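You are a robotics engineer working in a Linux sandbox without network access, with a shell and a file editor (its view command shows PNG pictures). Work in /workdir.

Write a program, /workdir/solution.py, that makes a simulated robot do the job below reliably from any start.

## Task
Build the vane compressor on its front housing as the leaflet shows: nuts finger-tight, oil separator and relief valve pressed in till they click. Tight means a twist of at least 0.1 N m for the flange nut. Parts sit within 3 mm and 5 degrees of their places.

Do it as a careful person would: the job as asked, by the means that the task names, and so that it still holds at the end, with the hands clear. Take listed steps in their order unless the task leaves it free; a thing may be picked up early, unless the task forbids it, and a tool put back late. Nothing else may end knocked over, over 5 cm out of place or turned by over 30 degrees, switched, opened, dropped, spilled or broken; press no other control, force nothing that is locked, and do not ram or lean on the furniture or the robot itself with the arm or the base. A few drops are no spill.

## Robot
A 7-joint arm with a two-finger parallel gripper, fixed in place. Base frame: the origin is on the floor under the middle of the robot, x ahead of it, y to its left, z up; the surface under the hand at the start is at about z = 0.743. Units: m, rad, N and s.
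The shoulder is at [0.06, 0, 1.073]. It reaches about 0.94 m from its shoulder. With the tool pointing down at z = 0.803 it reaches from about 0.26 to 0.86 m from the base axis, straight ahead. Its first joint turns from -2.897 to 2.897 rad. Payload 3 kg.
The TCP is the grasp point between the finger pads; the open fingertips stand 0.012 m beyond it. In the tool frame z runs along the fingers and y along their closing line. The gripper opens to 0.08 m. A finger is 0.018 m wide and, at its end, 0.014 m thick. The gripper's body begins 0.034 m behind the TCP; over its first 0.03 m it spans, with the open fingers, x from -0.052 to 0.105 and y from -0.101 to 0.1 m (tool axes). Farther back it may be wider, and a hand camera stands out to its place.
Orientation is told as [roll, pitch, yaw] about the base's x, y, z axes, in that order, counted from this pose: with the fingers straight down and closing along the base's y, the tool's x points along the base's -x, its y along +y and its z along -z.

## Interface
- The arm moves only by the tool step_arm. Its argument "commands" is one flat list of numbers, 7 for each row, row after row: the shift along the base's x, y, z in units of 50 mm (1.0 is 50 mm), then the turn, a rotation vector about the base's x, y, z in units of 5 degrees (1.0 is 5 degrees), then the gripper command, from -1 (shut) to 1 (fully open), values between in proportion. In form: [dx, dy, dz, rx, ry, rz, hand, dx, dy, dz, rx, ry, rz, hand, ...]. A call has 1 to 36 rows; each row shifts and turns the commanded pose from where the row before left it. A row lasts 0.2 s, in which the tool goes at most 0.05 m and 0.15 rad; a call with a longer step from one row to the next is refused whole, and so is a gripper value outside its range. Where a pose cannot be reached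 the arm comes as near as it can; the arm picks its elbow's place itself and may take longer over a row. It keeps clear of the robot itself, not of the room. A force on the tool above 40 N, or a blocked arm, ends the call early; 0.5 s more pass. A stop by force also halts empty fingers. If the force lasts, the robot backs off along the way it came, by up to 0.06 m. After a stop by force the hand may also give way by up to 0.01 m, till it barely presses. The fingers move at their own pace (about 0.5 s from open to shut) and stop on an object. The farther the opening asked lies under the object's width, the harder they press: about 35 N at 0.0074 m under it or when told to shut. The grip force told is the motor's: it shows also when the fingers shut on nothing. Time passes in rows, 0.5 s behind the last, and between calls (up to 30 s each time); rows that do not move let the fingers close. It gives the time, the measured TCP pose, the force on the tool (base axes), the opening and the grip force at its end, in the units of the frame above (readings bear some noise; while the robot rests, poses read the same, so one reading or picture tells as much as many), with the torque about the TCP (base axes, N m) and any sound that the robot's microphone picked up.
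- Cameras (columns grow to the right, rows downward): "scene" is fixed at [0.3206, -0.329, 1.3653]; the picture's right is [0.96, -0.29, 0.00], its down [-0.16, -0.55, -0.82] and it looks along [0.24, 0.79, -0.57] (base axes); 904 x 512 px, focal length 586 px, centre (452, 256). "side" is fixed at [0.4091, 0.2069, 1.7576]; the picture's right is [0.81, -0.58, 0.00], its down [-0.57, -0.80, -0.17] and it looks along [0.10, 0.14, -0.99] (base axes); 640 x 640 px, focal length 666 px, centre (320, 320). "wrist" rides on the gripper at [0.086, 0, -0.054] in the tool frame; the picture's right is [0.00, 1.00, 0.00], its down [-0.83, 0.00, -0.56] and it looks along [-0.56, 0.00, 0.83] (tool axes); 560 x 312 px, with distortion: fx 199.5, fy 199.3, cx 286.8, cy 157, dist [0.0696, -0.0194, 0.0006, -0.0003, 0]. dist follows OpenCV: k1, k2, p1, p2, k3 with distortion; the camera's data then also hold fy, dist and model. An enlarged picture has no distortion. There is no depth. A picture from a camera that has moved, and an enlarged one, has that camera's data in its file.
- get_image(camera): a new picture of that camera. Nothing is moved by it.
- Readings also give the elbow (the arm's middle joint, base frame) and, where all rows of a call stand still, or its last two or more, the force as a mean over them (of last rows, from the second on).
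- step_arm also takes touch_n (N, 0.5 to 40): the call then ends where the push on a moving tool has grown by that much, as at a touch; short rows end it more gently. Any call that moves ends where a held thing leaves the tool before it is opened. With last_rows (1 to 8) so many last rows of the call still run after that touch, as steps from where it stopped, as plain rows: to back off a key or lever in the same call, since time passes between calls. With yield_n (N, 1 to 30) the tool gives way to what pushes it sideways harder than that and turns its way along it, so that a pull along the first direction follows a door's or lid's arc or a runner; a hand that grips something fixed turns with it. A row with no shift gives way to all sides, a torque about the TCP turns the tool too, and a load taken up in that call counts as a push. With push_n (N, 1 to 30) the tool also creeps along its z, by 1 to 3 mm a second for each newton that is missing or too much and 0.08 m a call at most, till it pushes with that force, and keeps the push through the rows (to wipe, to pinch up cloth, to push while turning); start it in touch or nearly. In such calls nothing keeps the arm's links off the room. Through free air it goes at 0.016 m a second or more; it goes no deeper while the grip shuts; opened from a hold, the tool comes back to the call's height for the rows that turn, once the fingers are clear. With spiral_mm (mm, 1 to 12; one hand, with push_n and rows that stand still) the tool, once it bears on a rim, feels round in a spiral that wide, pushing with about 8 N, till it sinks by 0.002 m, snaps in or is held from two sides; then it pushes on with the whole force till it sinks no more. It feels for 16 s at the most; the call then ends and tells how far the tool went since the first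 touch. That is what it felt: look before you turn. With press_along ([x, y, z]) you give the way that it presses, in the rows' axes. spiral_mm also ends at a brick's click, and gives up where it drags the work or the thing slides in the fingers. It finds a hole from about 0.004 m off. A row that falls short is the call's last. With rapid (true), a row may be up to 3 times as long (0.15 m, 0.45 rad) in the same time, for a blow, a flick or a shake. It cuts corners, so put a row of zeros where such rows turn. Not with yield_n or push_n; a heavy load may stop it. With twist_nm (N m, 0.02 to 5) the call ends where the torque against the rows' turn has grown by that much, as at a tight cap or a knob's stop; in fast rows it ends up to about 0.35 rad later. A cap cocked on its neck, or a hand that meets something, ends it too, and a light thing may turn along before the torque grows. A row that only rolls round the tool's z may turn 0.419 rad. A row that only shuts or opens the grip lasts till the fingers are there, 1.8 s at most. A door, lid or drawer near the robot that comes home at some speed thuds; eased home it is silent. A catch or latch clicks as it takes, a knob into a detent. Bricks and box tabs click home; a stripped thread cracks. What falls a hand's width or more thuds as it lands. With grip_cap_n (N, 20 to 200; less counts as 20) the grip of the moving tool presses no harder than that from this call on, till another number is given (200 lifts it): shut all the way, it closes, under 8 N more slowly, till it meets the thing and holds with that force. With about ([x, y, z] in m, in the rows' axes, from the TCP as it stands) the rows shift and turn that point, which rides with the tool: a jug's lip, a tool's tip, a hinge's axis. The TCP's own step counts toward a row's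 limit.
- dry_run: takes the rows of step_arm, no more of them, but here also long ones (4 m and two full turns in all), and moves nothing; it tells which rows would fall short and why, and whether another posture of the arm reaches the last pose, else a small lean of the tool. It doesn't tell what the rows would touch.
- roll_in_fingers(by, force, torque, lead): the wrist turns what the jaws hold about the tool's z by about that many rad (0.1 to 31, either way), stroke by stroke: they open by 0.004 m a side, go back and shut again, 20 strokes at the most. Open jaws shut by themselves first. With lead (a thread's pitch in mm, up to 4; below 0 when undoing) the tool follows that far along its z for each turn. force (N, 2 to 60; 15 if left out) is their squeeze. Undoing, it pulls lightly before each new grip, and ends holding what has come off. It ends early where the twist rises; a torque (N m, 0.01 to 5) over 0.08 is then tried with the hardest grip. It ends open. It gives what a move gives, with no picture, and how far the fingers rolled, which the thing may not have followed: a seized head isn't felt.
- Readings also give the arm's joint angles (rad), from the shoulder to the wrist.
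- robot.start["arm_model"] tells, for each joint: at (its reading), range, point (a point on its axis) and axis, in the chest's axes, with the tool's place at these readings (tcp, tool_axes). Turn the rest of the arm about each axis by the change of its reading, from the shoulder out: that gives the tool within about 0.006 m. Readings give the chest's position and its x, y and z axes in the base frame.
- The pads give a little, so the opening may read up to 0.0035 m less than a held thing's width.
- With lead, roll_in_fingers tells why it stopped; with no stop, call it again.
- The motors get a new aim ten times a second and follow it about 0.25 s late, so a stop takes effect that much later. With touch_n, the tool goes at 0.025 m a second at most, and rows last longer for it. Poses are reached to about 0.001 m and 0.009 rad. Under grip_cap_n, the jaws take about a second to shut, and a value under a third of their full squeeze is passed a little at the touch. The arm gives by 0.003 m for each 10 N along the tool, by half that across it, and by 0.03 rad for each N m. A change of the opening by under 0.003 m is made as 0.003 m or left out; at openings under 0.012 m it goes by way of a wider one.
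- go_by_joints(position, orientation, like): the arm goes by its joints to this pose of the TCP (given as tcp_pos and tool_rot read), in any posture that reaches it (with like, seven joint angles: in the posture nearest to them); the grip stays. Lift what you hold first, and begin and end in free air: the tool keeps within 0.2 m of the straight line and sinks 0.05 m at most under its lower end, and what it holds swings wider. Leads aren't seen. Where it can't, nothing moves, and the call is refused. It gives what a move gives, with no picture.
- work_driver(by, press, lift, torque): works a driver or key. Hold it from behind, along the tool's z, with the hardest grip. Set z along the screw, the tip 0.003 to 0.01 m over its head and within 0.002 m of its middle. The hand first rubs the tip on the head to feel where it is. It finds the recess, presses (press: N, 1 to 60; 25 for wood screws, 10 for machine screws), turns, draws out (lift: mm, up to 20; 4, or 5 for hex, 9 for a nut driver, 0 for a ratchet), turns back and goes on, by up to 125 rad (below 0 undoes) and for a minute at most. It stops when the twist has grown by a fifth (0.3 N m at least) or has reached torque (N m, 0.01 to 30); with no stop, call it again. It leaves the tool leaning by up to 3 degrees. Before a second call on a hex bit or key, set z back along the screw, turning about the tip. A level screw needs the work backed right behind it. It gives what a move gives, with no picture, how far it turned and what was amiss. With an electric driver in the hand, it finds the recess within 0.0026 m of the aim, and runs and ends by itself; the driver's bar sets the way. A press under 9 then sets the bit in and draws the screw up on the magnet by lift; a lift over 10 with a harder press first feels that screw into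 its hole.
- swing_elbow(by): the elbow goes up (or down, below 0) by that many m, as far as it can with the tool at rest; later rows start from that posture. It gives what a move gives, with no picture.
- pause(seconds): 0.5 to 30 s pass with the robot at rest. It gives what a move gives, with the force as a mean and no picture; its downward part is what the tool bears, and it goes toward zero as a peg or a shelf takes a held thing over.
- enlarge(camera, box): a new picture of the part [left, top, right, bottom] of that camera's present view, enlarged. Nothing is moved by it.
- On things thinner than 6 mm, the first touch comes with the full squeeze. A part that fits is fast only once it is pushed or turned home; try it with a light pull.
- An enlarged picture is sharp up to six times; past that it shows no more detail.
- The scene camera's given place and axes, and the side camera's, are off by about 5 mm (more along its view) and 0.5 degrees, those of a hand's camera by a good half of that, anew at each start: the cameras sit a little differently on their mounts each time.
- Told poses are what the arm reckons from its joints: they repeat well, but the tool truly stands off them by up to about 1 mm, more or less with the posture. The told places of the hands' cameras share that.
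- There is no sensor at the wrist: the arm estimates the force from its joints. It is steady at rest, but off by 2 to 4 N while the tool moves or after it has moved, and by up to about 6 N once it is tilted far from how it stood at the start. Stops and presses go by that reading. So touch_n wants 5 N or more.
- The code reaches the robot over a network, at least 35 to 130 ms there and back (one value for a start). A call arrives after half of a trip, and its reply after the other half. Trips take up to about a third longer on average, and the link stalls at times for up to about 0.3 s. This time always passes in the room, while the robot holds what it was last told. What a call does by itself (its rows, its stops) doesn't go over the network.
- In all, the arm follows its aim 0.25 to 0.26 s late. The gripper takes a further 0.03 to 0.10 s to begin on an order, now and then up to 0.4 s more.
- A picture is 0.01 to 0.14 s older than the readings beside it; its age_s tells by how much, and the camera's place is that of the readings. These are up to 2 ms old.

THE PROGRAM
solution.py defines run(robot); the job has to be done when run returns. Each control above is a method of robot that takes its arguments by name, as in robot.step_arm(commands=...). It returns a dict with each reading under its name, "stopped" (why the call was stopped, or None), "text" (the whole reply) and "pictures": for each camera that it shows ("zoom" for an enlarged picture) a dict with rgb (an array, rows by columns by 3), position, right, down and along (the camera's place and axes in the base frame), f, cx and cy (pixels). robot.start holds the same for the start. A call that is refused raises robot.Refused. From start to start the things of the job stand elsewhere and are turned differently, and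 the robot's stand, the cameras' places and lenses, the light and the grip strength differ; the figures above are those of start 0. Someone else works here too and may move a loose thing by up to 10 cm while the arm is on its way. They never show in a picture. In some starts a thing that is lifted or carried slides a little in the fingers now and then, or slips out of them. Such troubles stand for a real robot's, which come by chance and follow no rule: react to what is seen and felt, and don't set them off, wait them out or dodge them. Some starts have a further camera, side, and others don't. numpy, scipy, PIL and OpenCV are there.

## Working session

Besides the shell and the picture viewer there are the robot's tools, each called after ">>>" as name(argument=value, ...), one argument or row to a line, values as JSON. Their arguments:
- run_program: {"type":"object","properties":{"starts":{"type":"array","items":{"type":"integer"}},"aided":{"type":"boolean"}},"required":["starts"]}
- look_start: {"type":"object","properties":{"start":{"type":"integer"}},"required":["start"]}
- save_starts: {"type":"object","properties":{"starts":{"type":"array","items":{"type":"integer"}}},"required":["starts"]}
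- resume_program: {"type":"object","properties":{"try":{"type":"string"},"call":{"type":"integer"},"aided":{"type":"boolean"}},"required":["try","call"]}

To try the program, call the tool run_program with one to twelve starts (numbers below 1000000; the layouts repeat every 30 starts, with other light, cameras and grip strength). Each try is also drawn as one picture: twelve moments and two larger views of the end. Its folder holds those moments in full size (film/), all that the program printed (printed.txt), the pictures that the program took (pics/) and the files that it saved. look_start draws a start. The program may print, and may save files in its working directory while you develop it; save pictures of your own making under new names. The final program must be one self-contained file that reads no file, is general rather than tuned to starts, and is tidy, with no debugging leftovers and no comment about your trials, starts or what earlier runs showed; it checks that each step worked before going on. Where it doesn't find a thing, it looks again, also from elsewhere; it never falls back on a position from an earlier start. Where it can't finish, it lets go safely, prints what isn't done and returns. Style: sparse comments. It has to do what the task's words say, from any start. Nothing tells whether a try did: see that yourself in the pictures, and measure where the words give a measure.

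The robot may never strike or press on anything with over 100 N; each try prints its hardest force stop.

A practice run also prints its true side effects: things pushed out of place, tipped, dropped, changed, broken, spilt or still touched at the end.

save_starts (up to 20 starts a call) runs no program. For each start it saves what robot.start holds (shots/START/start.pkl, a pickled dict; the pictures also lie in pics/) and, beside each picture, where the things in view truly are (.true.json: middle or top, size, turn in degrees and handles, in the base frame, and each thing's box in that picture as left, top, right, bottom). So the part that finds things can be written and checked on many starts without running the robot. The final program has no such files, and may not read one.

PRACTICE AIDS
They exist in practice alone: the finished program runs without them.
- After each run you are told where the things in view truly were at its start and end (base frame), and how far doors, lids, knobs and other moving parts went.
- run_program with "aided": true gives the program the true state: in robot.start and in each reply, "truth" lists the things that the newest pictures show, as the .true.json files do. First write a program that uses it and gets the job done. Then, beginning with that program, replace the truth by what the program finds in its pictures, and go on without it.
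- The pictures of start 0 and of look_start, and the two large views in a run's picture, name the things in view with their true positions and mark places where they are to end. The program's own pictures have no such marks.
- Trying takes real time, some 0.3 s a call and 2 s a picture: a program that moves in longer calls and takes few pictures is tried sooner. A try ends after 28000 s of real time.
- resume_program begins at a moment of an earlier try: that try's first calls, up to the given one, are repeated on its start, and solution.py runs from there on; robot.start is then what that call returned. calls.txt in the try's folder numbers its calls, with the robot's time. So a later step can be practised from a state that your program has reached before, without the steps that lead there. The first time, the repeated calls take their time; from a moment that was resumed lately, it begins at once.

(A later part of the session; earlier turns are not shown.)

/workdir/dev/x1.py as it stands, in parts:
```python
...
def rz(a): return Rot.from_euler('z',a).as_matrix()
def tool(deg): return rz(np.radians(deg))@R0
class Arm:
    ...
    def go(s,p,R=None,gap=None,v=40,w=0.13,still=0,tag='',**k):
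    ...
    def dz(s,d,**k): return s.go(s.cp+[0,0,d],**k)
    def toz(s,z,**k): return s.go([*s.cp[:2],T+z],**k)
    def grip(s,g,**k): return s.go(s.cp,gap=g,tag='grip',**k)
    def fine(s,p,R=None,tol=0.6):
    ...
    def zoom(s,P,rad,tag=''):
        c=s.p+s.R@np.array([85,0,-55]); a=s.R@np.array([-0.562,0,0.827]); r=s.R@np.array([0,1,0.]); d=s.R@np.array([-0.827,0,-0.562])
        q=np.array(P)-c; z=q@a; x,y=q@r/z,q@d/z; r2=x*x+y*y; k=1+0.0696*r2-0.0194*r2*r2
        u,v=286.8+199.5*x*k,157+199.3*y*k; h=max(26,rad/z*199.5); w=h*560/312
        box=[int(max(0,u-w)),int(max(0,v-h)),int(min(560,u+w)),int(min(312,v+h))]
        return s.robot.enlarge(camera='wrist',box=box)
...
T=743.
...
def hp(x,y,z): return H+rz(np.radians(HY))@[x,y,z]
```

```bash
cd /workdir && cat dev/x1.py && cat dev/mont.py && cat solution.py | head -150
```

```text
import numpy as np, pickle
from scipy.spatial.transform import Rotation as Rot
np.set_printoptions(suppress=True,linewidth=200)
R0=np.diag([-1.,1,-1])
def rz(a): return Rot.from_euler('z',a).as_matrix()
def tool(deg): return rz(np.radians(deg))@R0
class Arm:
    def __init__(s,robot):
        s.robot=robot; s.r=robot.start; s.gap=0 if s.r['grasp_force']>5 else s.r['finger_gap']*1e3; s.sync()
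    def sync(s): s.cp,s.cR=s.p,s.R
    @property
    def p(s): return np.array(s.r['tcp_pos'])*1e3
    @property
    def R(s): return Rot.from_euler('xyz',s.r['tool_rot']).as_matrix()@R0
    def log(s,tag,p=None,R=None):
        r=s.r; std={'stopped','text','t','tcp_pos','tool_rot','ft_force','moment','finger_gap','grasp_force','joint angles','elbow','chest position','chest axes','pictures','truth','mean force',"joints allow a turn about the tool's z of"}
        print(f"#{s.robot._n} {tag} t={r['t']} z={s.p[2]-T:.1f}",'' if p is None else f"err {np.round(s.p-p,1)} {np.round(Rot.from_matrix(s.R@R.T).as_rotvec(),3)}",'F',r['ft_force'],r['moment'],'gap',r['finger_gap'],r['grasp_force'],{k:v for k,v in r.items() if k not in std} or '')
    def go(s,p,R=None,gap=None,v=40,w=0.13,still=0,tag='',**k):
        if gap is not None: s.gap=gap
        hand=min(1,s.gap/40-1)
        R=s.cR if R is None else R; p=np.array(p,float)
        d=p-s.cp; rv=Rot.from_matrix(R@s.cR.T).as_rotvec()
        n=int(max(1,np.ceil(np.linalg.norm(d)/v),np.ceil(np.linalg.norm(rv)/w)))
        rows=[list(d/n/50)+list(np.degrees(rv)/n/5)+[hand]]*n+[[0]*6+[hand]]*still
        while rows:
            s.r=s.robot.step_arm(commands=[float(x) for r in rows[:36] for x in r],**k); rows=rows[36:]
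            if s.r['stopped']: break
        s.cp,s.cR=p,R
        s.log(tag+str(k or ''),p,R)
        if s.r['stopped'] or 'push_n' in k or 'yield_n' in k: s.sync()
        return s.r
    def dz(s,d,**k): return s.go(s.cp+[0,0,d],**k)
    def toz(s,z,**k): return s.go([*s.cp[:2],T+z],**k)
    def grip(s,g,**k): return s.go(s.cp,gap=g,tag='grip',**k)
    def fine(s,p,R=None,tol=0.6):
        R=s.cR if R is None else R
        s.go(p,R)
        for i in range(5):
            e=p-s.p; rv=Rot.from_matrix(R@s.R.T).as_rotvec()
            if np.linalg.norm(e[:2])<tol and abs(e[2])<1 and np.linalg.norm(rv)<0.009: break
            s.cp=s.cp-e*0.7
            if np.linalg.norm(rv)>=0.009: s.cR=Rot.from_rotvec(-rv*.8).as_matrix()@s.cR
            s.go(p,R,tag='fine')
    def zoom(s,P,rad,tag=''):
        c=s.p+s.R@np.array([85,0,-55]); a=s.R@np.array([-0.562,0,0.827]); r=s.R@np.array([0,1,0.]); d=s.R@np.array([-0.827,0,-0.562])
        q=np.array(P)-c; z=q@a; x,y=q@r/z,q@d/z; r2=x*x+y*y; k=1+0.0696*r2-0.0194*r2*r2
        u,v=286.8+199.5*x*k,157+199.3*y*k; h=max(26,rad/z*199.5); w=h*560/312
        box=[int(max(0,u-w)),int(max(0,v-h)),int(min(560,u+w)),int(min(312,v+h))]
        return s.robot.enlarge(camera='wrist',box=box)
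    def scene(s,P,rad):
        q=np.array(P)-[320.6,-329,1365.3]; z=q@[0.236,0.7858,-0.5717]; u=452+586.5*(q@[0.9577,-0.2877,0])/z; v=256+586.5*(q@[-0.1645,-0.5475,-0.8205])/z; h=max(43,586.5*rad/z); w=h*1.76
        return s.robot.enlarge(camera='scene',box=[int(u-w),int(v-h),int(u+w),int(v+h)])
T=743.
H=np.array([565.63,385.75,T+62]); HY=-57.62
def hp(x,y,z): return H+rz(np.radians(HY))@[x,y,z]
import sys, cv2, numpy as np
def mont(files, cols, out, w=None):
    ims=[cv2.imread(f) if isinstance(f,str) else f for f in files]
    ims=[i for i in ims if i is not None]
    if w: ims=[cv2.resize(i,(w,int(i.shape[0]*w/i.shape[1])),interpolation=cv2.INTER_AREA) for i in ims]
    H=max(i.shape[0] for i in ims); W=max(i.shape[1] for i in ims)
    rows=(len(ims)+cols-1)//cols
    M=np.zeros((rows*H,cols*W,3),np.uint8)
    for k,i in enumerate(ims):
        M[k//cols*H:k//cols*H+i.shape[0],k%cols*W:k%cols*W+i.shape[1]]=i
    cv2.imwrite(out,M)
if __name__=='__main__':
    mont(sys.argv[4:],int(sys.argv[2]),sys.argv[1],int(sys.argv[3]) or None)
import numpy as np, pickle
from scipy.spatial.transform import Rotation as Rot
np.set_printoptions(suppress=True,linewidth=200)
R0=np.diag([-1.,1,-1])
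def rz(a): return Rot.from_euler('z',a).as_matrix()
def tool(deg): return rz(np.radians(deg))@R0
class Arm:
    def __init__(s,robot):
        s.robot=robot; s.r=robot.start; s.gap=0 if s.r['grasp_force']>5 else s.r['finger_gap']*1e3; s.sync()
    def sync(s): s.cp,s.cR=s.p,s.R
    @property
    def p(s): return np.array(s.r['tcp_pos'])*1e3
    @property
    def R(s): return Rot.from_euler('xyz',s.r['tool_rot']).as_matrix()@R0
    def log(s,tag,p=None,R=None):
        r=s.r; std={'stopped','text','t','tcp_pos','tool_rot','ft_force','moment','finger_gap','grasp_force','joint angles','elbow','chest position','chest axes','pictures','truth','mean force',"joints allow a turn about the tool's z of"}
        print(f"#{s.robot._n} {tag} t={r['t']} z={s.p[2]-T:.1f}",'' if p is None else f"err {np.round(s.p-p,1)} {np.round(Rot.from_matrix(s.R@R.T).as_rotvec(),3)}",'F',r['ft_force'],r['moment'],'gap',r['finger_gap'],r['grasp_force'],{k:v for k,v in r.items() if k not in std} or '')
    def go(s,p,R=None,gap=None,v=40,w=0.13,still=0,tag='',**k):
        if gap is not None: s.gap=gap
        hand=min(1,s.gap/40-1)
        R=s.cR if R is None else R; p=np.array(p,float)
        d=p-s.cp; rv=Rot.from_matrix(R@s.cR.T).as_rotvec()
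        n=int(max(1,np.ceil(np.linalg.norm(d)/v),np.ceil(np.linalg.norm(rv)/w)))
        rows=[list(d/n/50)+list(np.degrees(rv)/n/5)+[hand]]*n+[[0]*6+[hand]]*still
        while rows:
            s.r=s.robot.step_arm(commands=[float(x) for r in rows[:36] for x in r],**k); rows=rows[36:]
            if s.r['stopped']: break
        s.cp,s.cR=p,R
        s.log(tag+str(k or ''),p,R)
        if s.r['stopped'] or 'push_n' in k or 'yield_n' in k: s.sync()
        return s.r
    def dz(s,d,**k): return s.go(s.cp+[0,0,d],**k)
    def toz(s,z,**k): return s.go([*s.cp[:2],T+z],**k)
    def grip(s,g,**k): return s.go(s.cp,gap=g,tag='grip',**k)
    def fine(s,p,R=None,tol=0.6):
        R=s.cR if R is None else R
        s.go(p,R)
        for i in range(5):
            e=p-s.p; rv=Rot.from_matrix(R@s.R.T).as_rotvec()
            if np.linalg.norm(e[:2])<tol and abs(e[2])<1 and np.linalg.norm(rv)<0.009: break
            s.cp=s.cp-e*0.7
            if np.linalg.norm(rv)>=0.009: s.cR=Rot.from_rotvec(-rv*.8).as_matrix()@s.cR
            s.go(p,R,tag='fine')
    def zoom(s,P,rad,tag=''):
        c=s.p+s.R@np.array([85,0,-55]); a=s.R@np.array([-0.562,0,0.827]); r=s.R@np.array([0,1,0.]); d=s.R@np.array([-0.827,0,-0.562])
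        q=np.array(P)-c; z=q@a; x,y=q@r/z,q@d/z; r2=x*x+y*y; k=1+0.0696*r2-0.0194*r2*r2
        u,v=286.8+199.5*x*k,157+199.3*y*k; h=max(26,rad/z*199.5); w=h*560/312
        box=[int(max(0,u-w)),int(max(0,v-h)),int(min(560,u+w)),int(min(312,v+h))]
        return s.robot.enlarge(camera='wrist',box=box)
    def scene(s,P,rad):
        q=np.array(P)-[320.6,-329,1365.3]; z=q@[0.236,0.7858,-0.5717]; u=452+586.5*(q@[0.9577,-0.2877,0])/z; v=256+586.5*(q@[-0.1645,-0.5475,-0.8205])/z; h=max(43,586.5*rad/z); w=h*1.76
        return s.robot.enlarge(camera='scene',box=[int(u-w),int(v-h),int(u+w),int(v+h)])
T=743.
H=np.array([565.63,385.75,T+62]); HY=-57.62
def hp(x,y,z): return H+rz(np.radians(HY))@[x,y,z]
def run(robot):
    a=Arm(robot)
    C=np.array([710,203,T]); Rt=rz(np.radians(34))
    c=robot.start['pictures']['scene']
    Q=np.array([440,60,1020.])
    v=Q-c['position']*1e3; v/=np.linalg.norm(v)
    z=np.array([0,0,-1.]); z-=v*(z@v); z/=np.linalg.norm(z); x=-v; RQ=np.column_stack([x,np.cross(z,x),z])
    items=[('rotor',[494.5,78.3,T+99],34,40,50,(470,60)),('vane',[663,171,T+48],34,14,25,(520,160)),('valve',C+Rt@[-7,-43.4,44],34,30,25,(430,170)),('sep',C+Rt@[55.7,-44,46],34,36,25,(370,260)),
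      ('sleeve',[513,473,T+38],-40,26,25,(330,380)),('nut',[414.9,365.1,T+17],-56.35+60,26,12,(400,340)),('bearing',[283.5,574,T+18],150,34,12,(270,480))]
    for n,P,yaw,gap,off,D in items:
        P=np.array(P,float); print(n)
        a.toz(200); a.go([*P[:2],T+200],tool(yaw),gap=gap)
        if n in('valve','sep','sleeve'):
            for dy in (-50,50,0):
                a.go(P+[0,0,65],tool(yaw+dy)); a.zoom(P-[0,0,8],25)
        a.go(P+[0,0,30]); a.fine(P,tol=.8); a.grip(0); a.zoom(P-[0,0,8],25 if n!='rotor' else 45)
        if a.dz(25,v=6)['stopped'] or a.toz(230,v=20)['stopped']: continue
        a.zoom(a.p-[0,0,off*.7],off+5)
        if a.go(Q,RQ)['stopped']: continue
        a.scene(Q+z*off,off*1.3)
        if a.go([*D,T+200],tool(34))['stopped']: continue
        a.go([*D,T+off*1.5+18],Rot.from_rotvec(rz(np.radians(34))@[0,0.7,0]).as_matrix()@tool(34))
        a.grip(60)
        a.go([*D,T+200],tool(34))
    for P in [(470,60),(480,170),(370,290),(300,430)]:
        a.go([*P,T+160],tool(34),gap=80); r=robot.get_image(camera='wrist'); print([(t['name'],t['centre'],t['tilt'],t['yaw']) for t in r['truth'] if t['tilt']>5]); a.zoom([*P,T],80)
    print('\n'*2500)
```

View /workdir/start0/pics/000_scene.png

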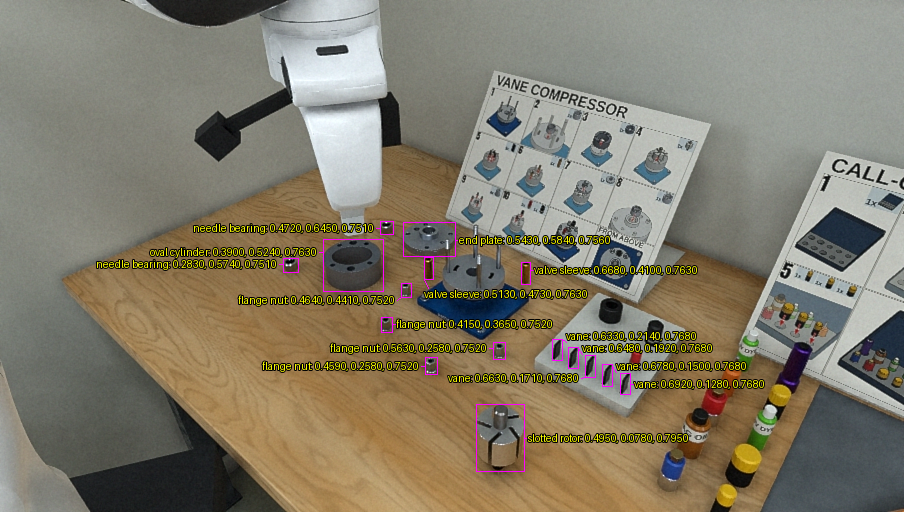

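```bash
cd /workdir && ls shots/1 shots/1/pics runs/003_start0/pics | head -120; python3 dev/mont.py /tmp/m.png 3 640 shots/{1,2,3,4,5,6,7,8,9,10,11,12}/pics/*scene.png
```

```text
runs/003_start0/pics:
000_scene.json
000_scene.png
000_side.json
000_side.png
000_wrist.json
000_wrist.png
005_zoom.json
005_zoom.png
007_wrist.json
007_wrist.png
008_zoom.json
008_zoom.png
010_zoom.json
010_zoom.png
013_zoom.json
013_zoom.png
017_zoom.json
017_zoom.png
020_wrist.json
020_wrist.png
021_zoom.json
021_zoom.png
023_zoom.json
023_zoom.png
026_zoom.json
026_zoom.png
031_zoom.json
031_zoom.png
033_wrist.json
033_wrist.png
034_zoom.json
034_zoom.png
036_zoom.json
036_zoom.png
039_zoom.json
039_zoom.png
044_zoom.json
044_zoom.png
046_wrist.json
046_wrist.png
047_zoom.json
047_zoom.png
049_zoom.json
049_zoom.png
052_zoom.json
052_zoom.png
057_zoom.json
057_zoom.png
059_wrist.json
059_wrist.png
060_zoom.json
060_zoom.png
062_zoom.json
062_zoom.png
065_zoom.json
065_zoom.png
070_zoom.json
070_zoom.png
072_wrist.json
072_wrist.png
073_zoom.json
073_zoom.png
076_zoom.json
076_zoom.png
078_zoom.json
078_zoom.png
083_zoom.json
083_zoom.png
086_wrist.json
086_wrist.png
087_zoom.json
087_zoom.png
089_zoom.json
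089_zoom.png
092_zoom.json
092_zoom.png
097_zoom.json
097_zoom.png
099_wrist.json
099_wrist.png
100_zoom.json
100_zoom.png
102_zoom.json
102_zoom.png
105_zoom.json
105_zoom.png

shots/1:
pics
start.pkl

shots/1/pics:
000_scene.json
000_scene.png
000_scene.true.json
000_side.json
000_side.png
000_side.true.json
000_wrist.json
000_wrist.png
000_wrist.true.json
```

View /tmp/m.png

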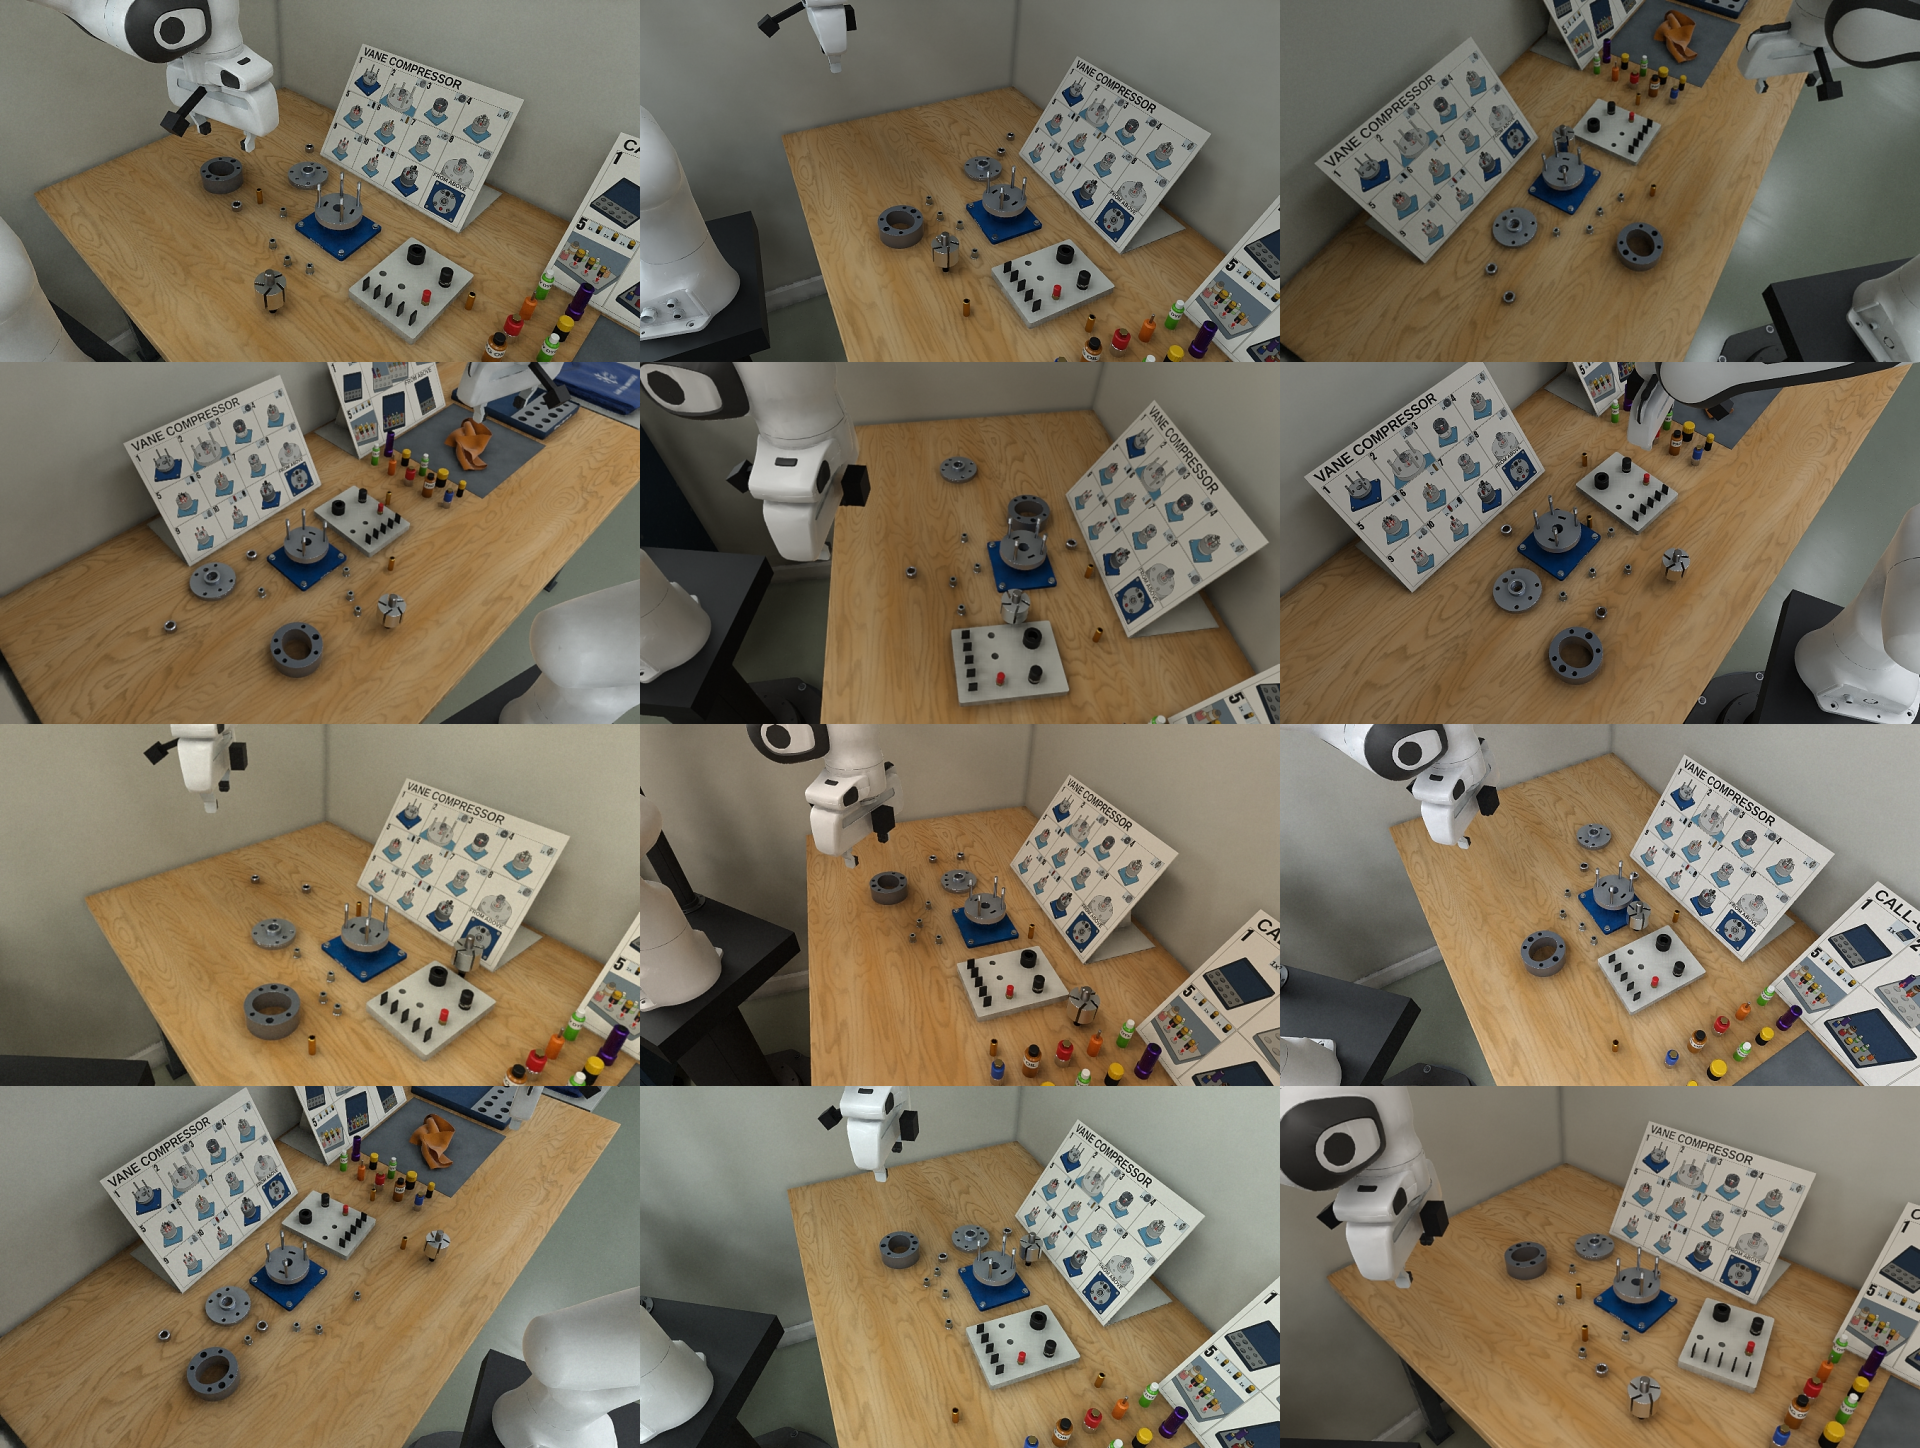

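```bash
cd /workdir && python3 dev/mont.py /tmp/m.png 4 480 $(ls runs/003_start0/pics/*zoom.png | head -40 | awk 'NR%5==1||NR%5==3||NR%5==0') ; python3 dev/mont.py /tmp/m2.png 4 480 $(ls runs/009_start0/pics/*zoom.png); cat shots/1/pics/000_scene.true.json | head -60
```

```text
{"time_s": 0.0, "things": [{"name": "needle bearing", "centre": [0.83, 0.036, 0.757], "size": [0.024, 0.024, 0.016], "yaw": 88.0, "tilt": 0, "foot_top_z": [0.75, 0.765], "box": [431, 203, 444, 217]}, {"name": "needle bearing", "centre": [0.543, 0.042, 0.757], "size": [0.024, 0.024, 0.016], "yaw": -103.0, "tilt": 0, "foot_top_z": [0.75, 0.765], "box": [327, 284, 343, 300]}, {"name": "oval cylinder", "centre": [0.603, 0.139, 0.77], "size": [0.1, 0.1, 0.04], "yaw": 85.0, "tilt": 0, "foot_top_z": [0.75, 0.79], "box": [283, 221, 344, 275]}, {"name": "slotted rotor", "centre": [0.365, -0.196, 0.802], "size": [0.055, 0.055, 0.104], "yaw": 38.0, "tilt": 0, "foot_top_z": [0.75, 0.854], "box": [359, 381, 406, 443]}, {"name": "vane", "centre": [0.487, -0.318, 0.774], "size": [0.016, 0.004, 0.039], "yaw": -12.0, "tilt": 0, "foot_top_z": [0.755, 0.794], "box": [512, 391, 523, 412]}, {"name": "vane", "centre": [0.481, -0.343, 0.774], "size": [0.016, 0.004, 0.039], "yaw": -12.0, "tilt": 0, "foot_top_z": [0.755, 0.794], "box": [527, 402, 539, 424]}, {"name": "vane", "centre": [0.476, -0.369, 0.774], "size": [0.016, 0.004, 0.039], "yaw": -12.0, "tilt": 0, "foot_top_z": [0.755, 0.794], "box": [543, 414, 555, 436]}, {"name": "vane", "centre": [0.47, -0.394, 0.774], "size": [0.016, 0.004, 0.039], "yaw": -12.0, "tilt": 0, "foot_top_z": [0.755, 0.794], "box": [560, 426, 572, 448]}, {"name": "vane", "centre": [0.465, -0.419, 0.774], "size": [0.016, 0.004, 0.039], "yaw": -12.0, "tilt": 0, "foot_top_z": [0.755, 0.794],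 "box": [577, 438, 590, 462]}, {"name": "valve sleeve", "centre": [0.561, -0.489, 0.769], "size": [0.013, 0.012, 0.039], "yaw": -2.0, "tilt": 0, "foot_top_z": [0.75, 0.789], "box": [656, 412, 673, 439]}, {"name": "valve sleeve", "centre": [0.588, 0.012, 0.769], "size": [0.013, 0.012, 0.039], "yaw": 16.0, "tilt": 0, "foot_top_z": [0.75, 0.789], "box": [362, 266, 372, 289]}, {"name": "end plate", "centre": [0.729, -0.027, 0.763], "size": [0.1, 0.1, 0.026], "yaw": -106.0, "tilt": 0, "foot_top_z": [0.75, 0.776], "box": [407, 228, 464, 269]}, {"name": "flange nut", "centre": [0.584, -0.058, 0.759], "size": [0.017, 0.017, 0.018], "yaw": -146.0, "tilt": 0, "foot_top_z": [0.75, 0.768], "box": [395, 293, 406, 308]}, {"name": "flange nut", "centre": [0.492, -0.098, 0.759], "size": [0.017, 0.017, 0.018], "yaw": -97.0, "tilt": 0, "foot_top_z": [0.75, 0.768], "box": [380, 337, 391, 353]}, {"name": "flange nut", "centre": [0.471, -0.152, 0.759], "size": [0.017, 0.017, 0.018], "yaw": -126.0, "tilt": 0, "foot_top_z": [0.75, 0.768], "box": [400, 361, 413, 377]}, {"name": "flange nut", "centre": [0.478, -0.2, 0.759], "size": [0.017, 0.017, 0.018], "yaw": -64.0, "tilt": 0, "foot_top_z": [0.75, 0.768], "box": [432, 372, 444, 389]}]}
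```

View /tmp/m.png

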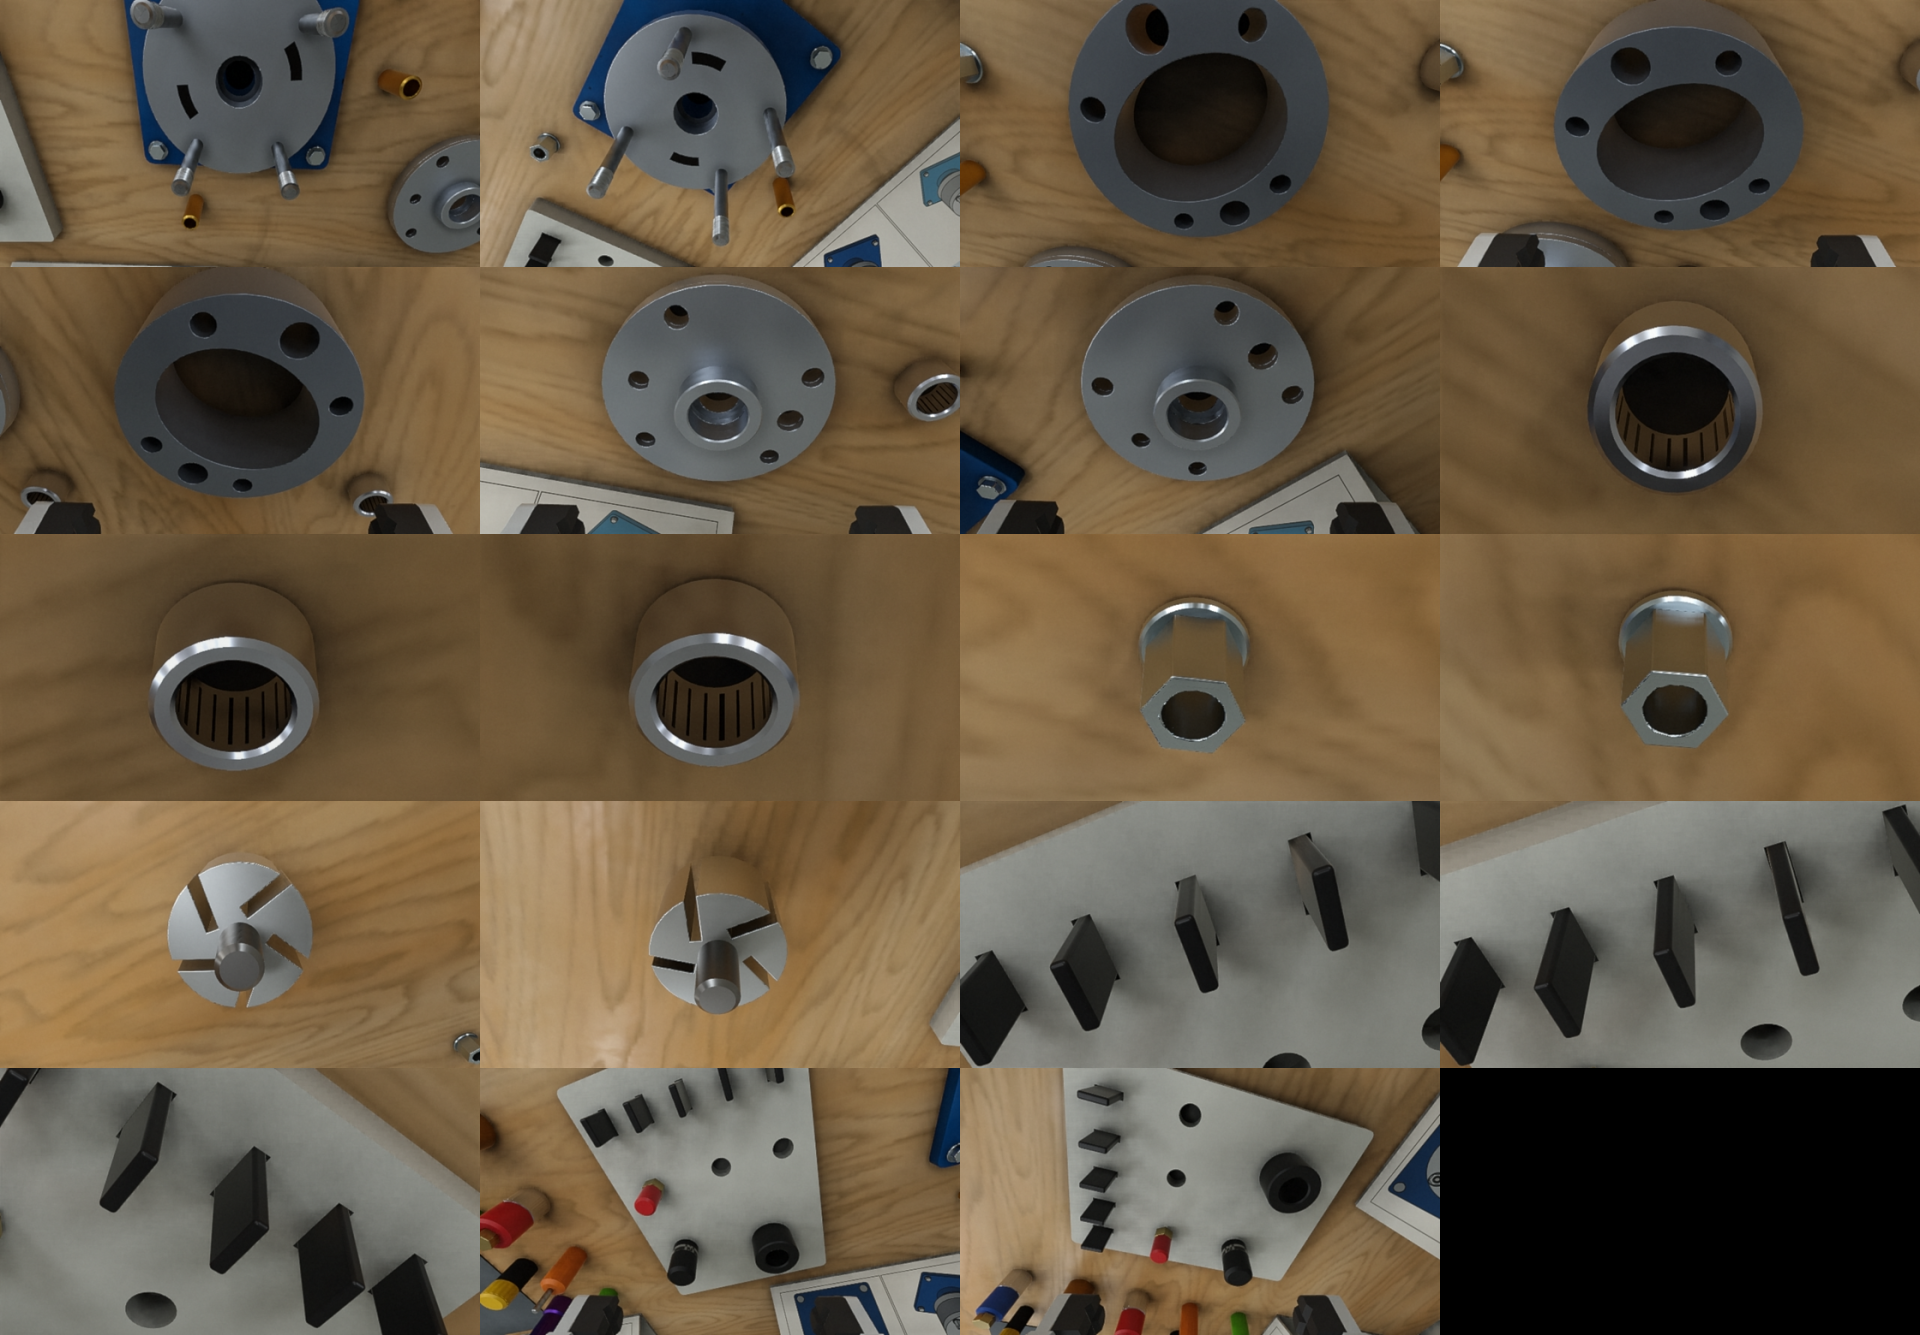

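View /tmp/m2.png

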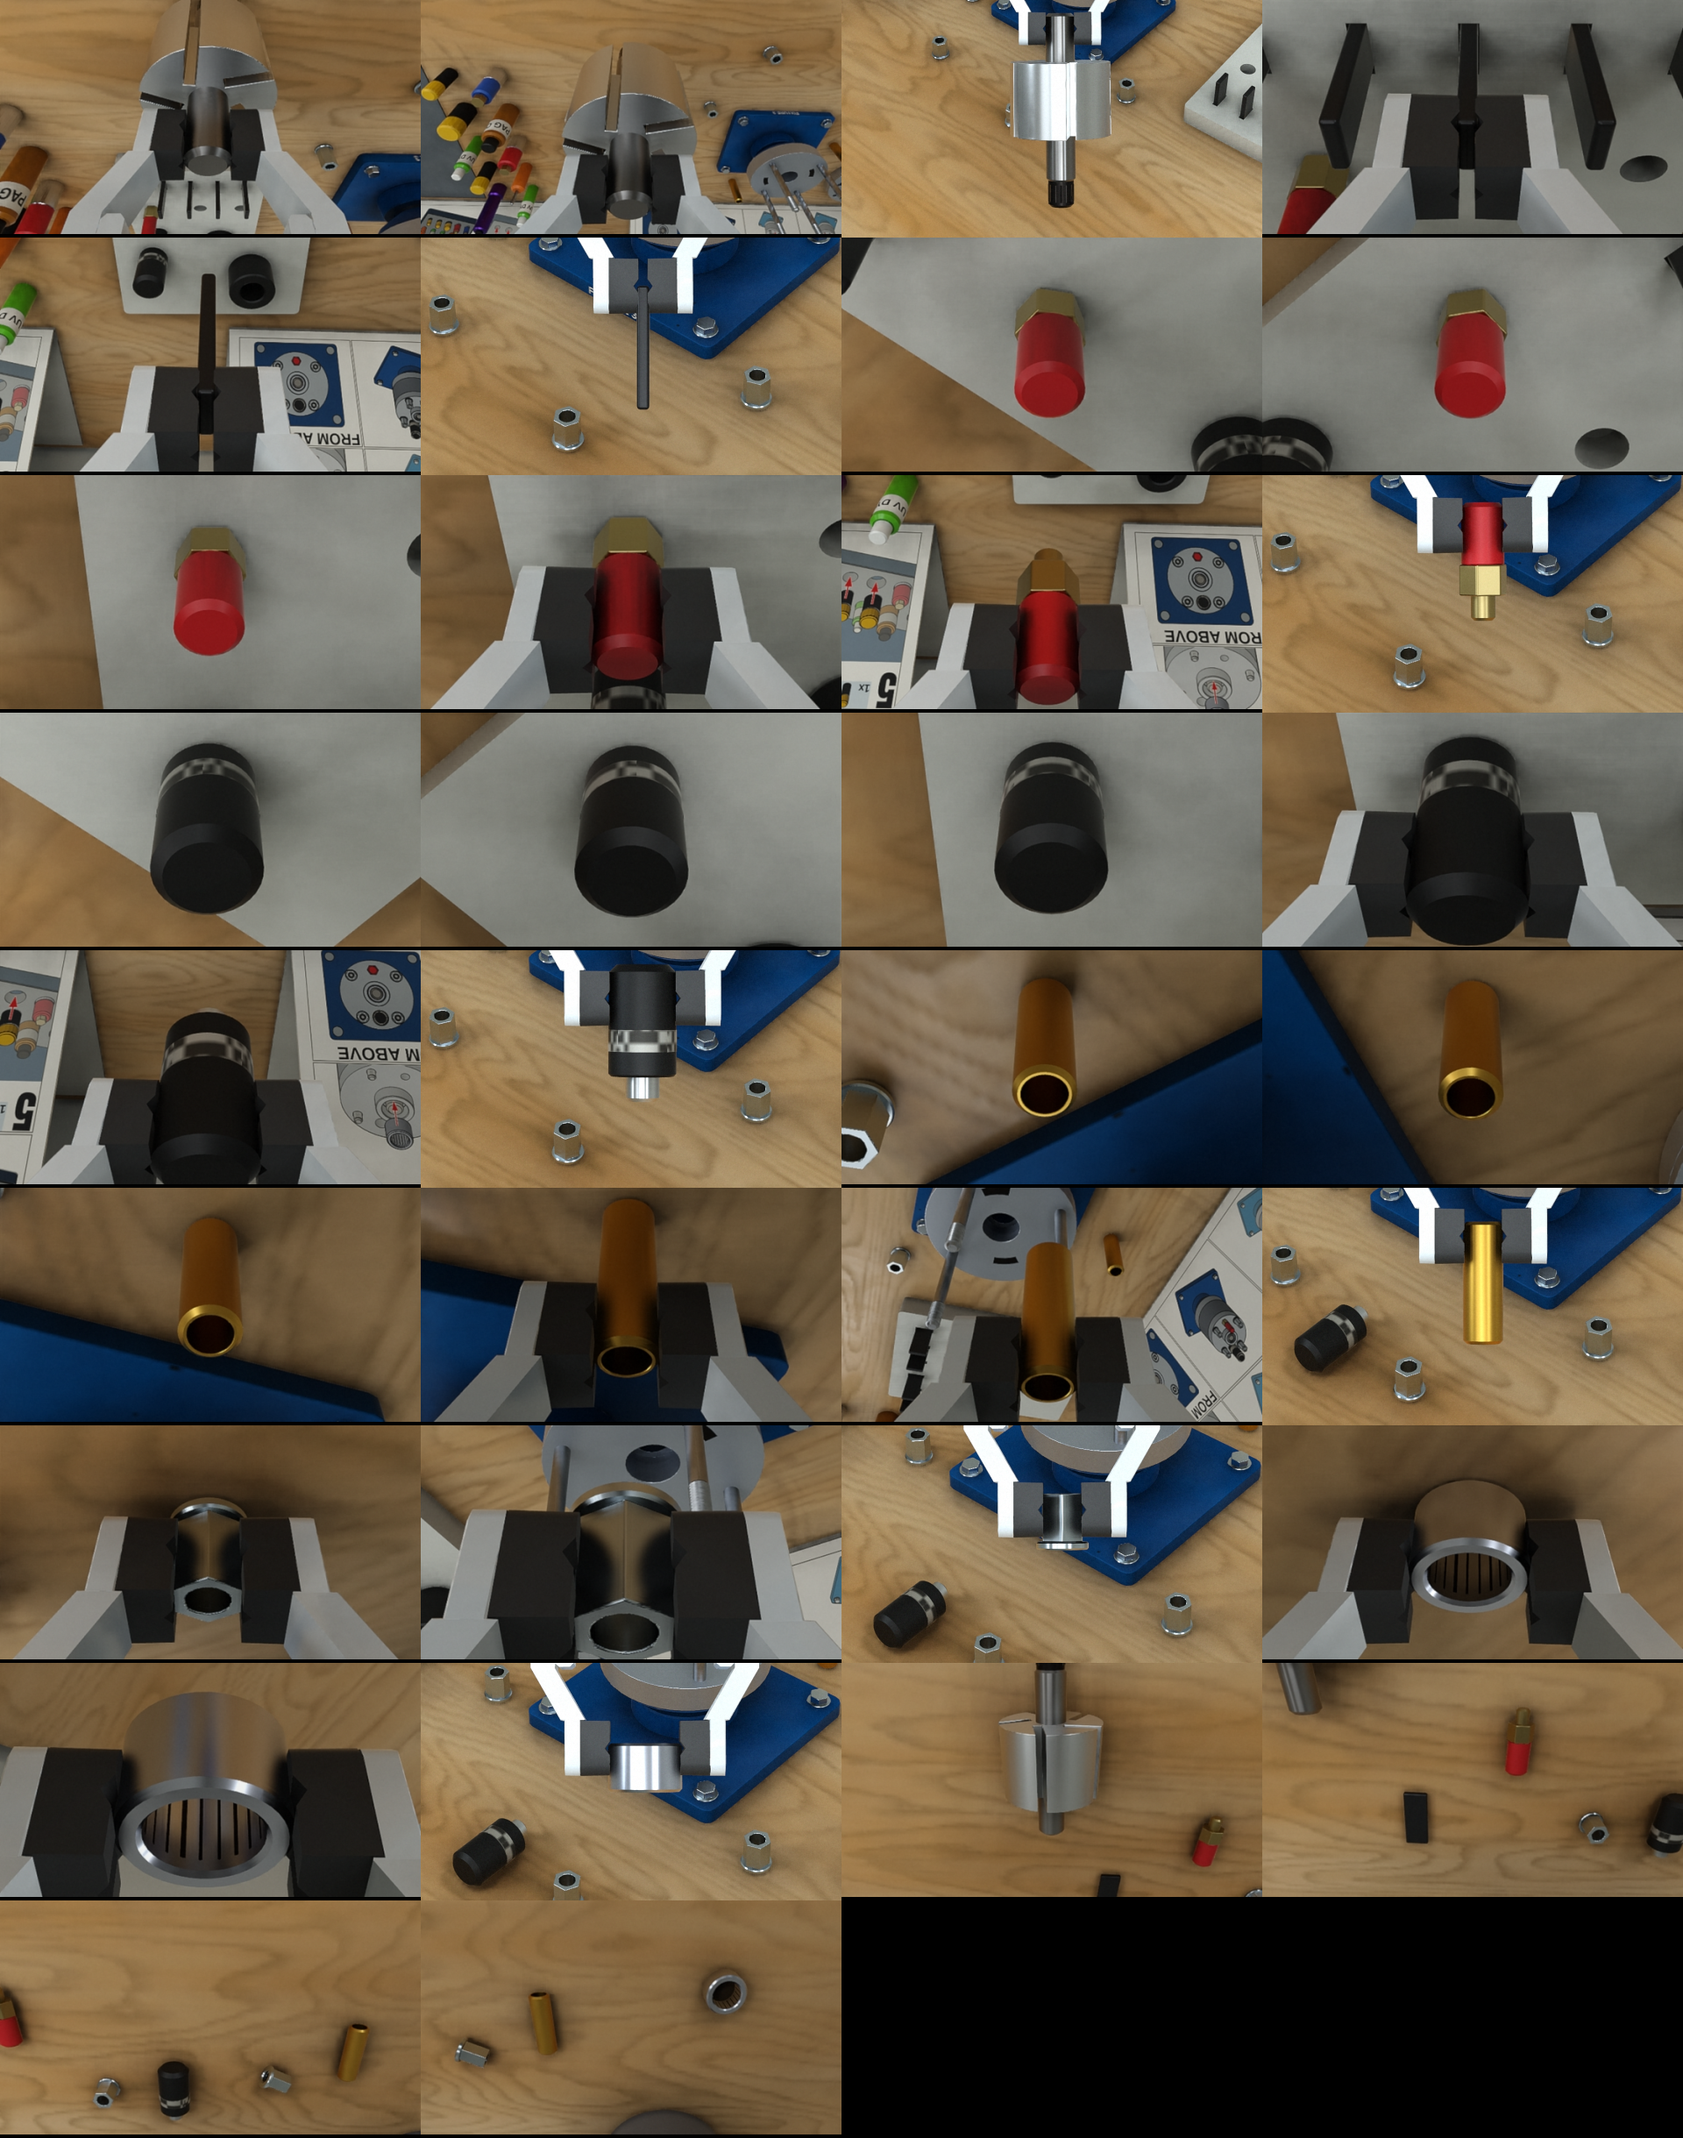

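```bash
cd /workdir && python3 -c "
import json
for t in json.load(open('shots/0/pics/000_scene.true.json'))['things']: print(t['name'],t['centre'],t['yaw'])
" && cat dev/x1.py > solution.py && cat >> solution.py <<'EOF'
class Lost(Exception): pass
def chk(r):
    if r['stopped'] and 'left' in r['stopped']: raise Lost()
    return r
def pick(a,P,yaw,gap):
    P=np.array(P,float)
    a.toz(220); a.go([*P[:2],T+220],tool(yaw),gap=gap); a.go(P+[0,0,30]); a.fine(P,tol=.8); a.grip(0)
    p0,R0_=a.p,a.R
    chk(a.dz(25,v=8)); chk(a.toz(230,v=25))
    return p0,R0_
def look(a,P,rad,yaws=(0,),h=60):
    for dy in yaws:
        a.go(np.array(P)+[0,0,h],tool(HY+90+dy)); a.zoom(P,rad)
def run(robot):
    a=Arm(robot)
    try:
        B=np.array([283.47,574.06,T+21])
        p0,R=pick(a,B,150,34); off=R.T@(B-p0); print('off',off)
        Rt=tool(HY+90); tgt=hp(0,0,0)-Rt@off*[1,1,0]
        chk(a.go(tgt+[0,0,150],Rt)); a.go(tgt+[0,0,50],v=20); a.fine(tgt+[0,0,25]); a.zoom(H,35)
        r=a.dz(-12,v=2,touch_n=6); print(r['text']); a.zoom(H,35)
        a.grip(30); a.zoom(H,35); a.dz(25); a.zoom(H,35); a.grip(0)
        r=a.dz(-40,v=3,touch_n=6); print(r['text']); r=a.dz(-15,v=2,touch_n=25); print(r['text'])
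        a.dz(20); a.zoom(H,35); look(a,H,50,(0,),90)
        C=np.array([389.56,523.88,T+32]); cy=-11.71
        G=C+rz(np.radians(cy))@[42.5,0,0]
        p0,R=pick(a,G,cy+90,34); off=R.T@(C-p0); print('off',off); off[1]=np.sign(off[1])*42.0
        tgt=hp(0,0,32)-Rt@off*[1,1,0]
        chk(a.go(tgt+[0,0,130],Rt,v=25)); a.fine(tgt+[0,0,68]); a.zoom(hp(0,0,100),60)
        r=a.dz(-72,v=3,touch_n=7); print(r['text']); a.zoom(hp(0,0,40),60)
        a.grip(26); a.dz(60); look(a,hp(0,0,40),55,(-60,60,0))
    except Lost: print('LOST')
    print('\n'*2500)
EOF
```

```text
needle bearing [0.472, 0.645, 0.751] -123.0
needle bearing [0.283, 0.574, 0.751] 128.0
oval cylinder [0.39, 0.524, 0.763] -12.0
slotted rotor [0.495, 0.078, 0.795] 137.0
vane [0.633, 0.214, 0.768] 34.0
vane [0.648, 0.192, 0.768] 34.0
vane [0.663, 0.171, 0.768] 34.0
vane [0.678, 0.15, 0.768] 34.0
vane [0.692, 0.128, 0.768] 34.0
valve sleeve [0.668, 0.41, 0.763] -136.0
valve sleeve [0.513, 0.473, 0.763] -20.0
end plate [0.543, 0.584, 0.756] 30.0
flange nut [0.464, 0.441, 0.752] -71.0
flange nut [0.459, 0.258, 0.752] -54.0
flange nut [0.415, 0.365, 0.752] -56.0
flange nut [0.563, 0.258, 0.752] 143.0
```

>>> run_program(
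  starts=[0],
  aided=true,
)

```text
start 0: the program ran to its end; ended at 14 s after 8 calls; force stops 0; side effects: none; picture: runs/010_start0/film.png
truly, at the start (base frame, m): needle bearing middle [0.472, 0.645, 0.751], turned -123.0 degrees; needle bearing middle [0.283, 0.574, 0.751], turned 128.0 degrees; oval cylinder middle [0.39, 0.524, 0.763], turned -12.0 degrees; slotted rotor middle [0.495, 0.078, 0.795], turned 137.0 degrees; vane middle [0.633, 0.214, 0.768], turned 34.0 degrees; vane middle [0.648, 0.192, 0.768], turned 34.0 degrees; vane middle [0.663, 0.171, 0.768], turned 34.0 degrees; vane middle [0.678, 0.15, 0.768], turned 34.0 degrees; vane middle [0.692, 0.128, 0.768], turned 34.0 degrees; valve sleeve middle [0.668, 0.41, 0.763], turned -136.0 degrees; valve sleeve middle [0.513, 0.473, 0.763], turned -20.0 degrees; end plate middle [0.543, 0.584, 0.756], turned 30.0 degrees; flange nut middle [0.464, 0.441, 0.752], turned -71.0 degrees; flange nut middle [0.459, 0.258, 0.752], turned -54.0 degrees; flange nut middle [0.415, 0.365, 0.752], turned -56.0 degrees; flange nut middle [0.563, 0.258, 0.752], turned 143.0 degrees
truly, at the end (base frame, m): needle bearing middle [0.472, 0.645, 0.751], turned -123.0 degrees; needle bearing middle [0.319, 0.572, 0.755], turned 44.0 degrees; oval cylinder middle [0.39, 0.524, 0.763], turned -12.0 degrees; slotted rotor middle [0.495, 0.078, 0.795], turned 137.0 degrees; vane middle [0.633, 0.214, 0.768], turned 34.0 degrees; vane middle [0.648, 0.192, 0.768], turned 34.0 degrees; vane middle [0.663, 0.171, 0.768], turned 34.0 degrees; vane middle [0.678, 0.15, 0.768], turned 34.0 degrees; vane middle [0.692, 0.128, 0.768], turned 34.0 degrees; valve sleeve middle [0.668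, 0.41, 0.763], turned -136.0 degrees; valve sleeve middle [0.513, 0.473, 0.763], turned -20.0 degrees; end plate middle [0.543, 0.584, 0.756], turned 30.0 degrees; flange nut middle [0.464, 0.441, 0.752], turned -71.0 degrees; flange nut middle [0.459, 0.258, 0.752], turned -54.0 degrees; flange nut middle [0.415, 0.365, 0.752], turned -56.0 degrees; flange nut middle [0.563, 0.258, 0.752], turned 143.0 degrees
```

```bash
cd /workdir && grep -v '^$' runs/010_start0/printed.txt; cat runs/010_start0/calls.txt | cut -c1-250; grep -B3 -A1 -h "left" runs/00[5-9]*/calls.txt | cut -c1-220 | head -60
```

```text
#2  t=1.4 z=219.9 err [-0.1 -0.8 -0.1] [0.    0.002 0.   ] F [0.0, -0.2, -1.3] [0.36, -0.25, 0.2] gap 0.0801 0.1 
#3  t=6.2 z=220.2 err [-0.3  0.9  0.2] [-0.005 -0.004 -0.002] F [0.9, -0.1, -2.7] [-0.02, -0.19, -0.05] gap 0.0341 0.0 
#4  t=7.9 z=51.9 err [0.  0.7 0.9] [-0.002 -0.005 -0.004] F [-0.1, -0.2, -2.0] [0.13, -0.06, -0.05] gap 0.0341 0.1 
#5  t=8.7 z=22.1 err [0.  1.2 1.1] [ 0.    -0.004 -0.005] F [2.3, -1.0, -1.5] [0.13, 0.13, 0.03] gap 0.0341 0.1 
#6 fine t=9.5 z=20.1 err [-0.6 -0.3 -0.9] [-0.003 -0.004 -0.005] F [2.6, -0.8, -1.8] [0.11, 0.22, 0.04] gap 0.0341 0.1 
#7 grip t=10.6 z=20.0 err [-0.6 -0.4 -1. ] [-0.003 -0.004 -0.005] F [2.6, -0.8, -1.8] [0.11, 0.22, 0.05] gap 0.0229 35.3 
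#8  t=12.0 z=45.1 err [-0.7 -0.5 -0.9] [-0.003 -0.004 -0.005] F [0.9, -0.3, -3.8] [0.0, 0.08, -0.09] gap 0.0229 34.6 
#9  t=14.3 z=229.0 err [-0.1 -0.1 -1. ] [-0.002 -0.003 -0.005] F [0.7, -0.5, -2.5] [0.33, -0.19, 0.05] gap 0.0 26.5 {'heard': 'thud', 'stopped in row 8': 'the held thing left the tool; the commanded pose is now the measured one'}
LOST
1 1.4 s step_arm
2 6.2 s step_arm
3 7.9 s step_arm
4 8.7 s step_arm
5 9.5 s step_arm
6 10.6 s step_arm
7 12.0 s step_arm
8 14.3 s step_arm
```

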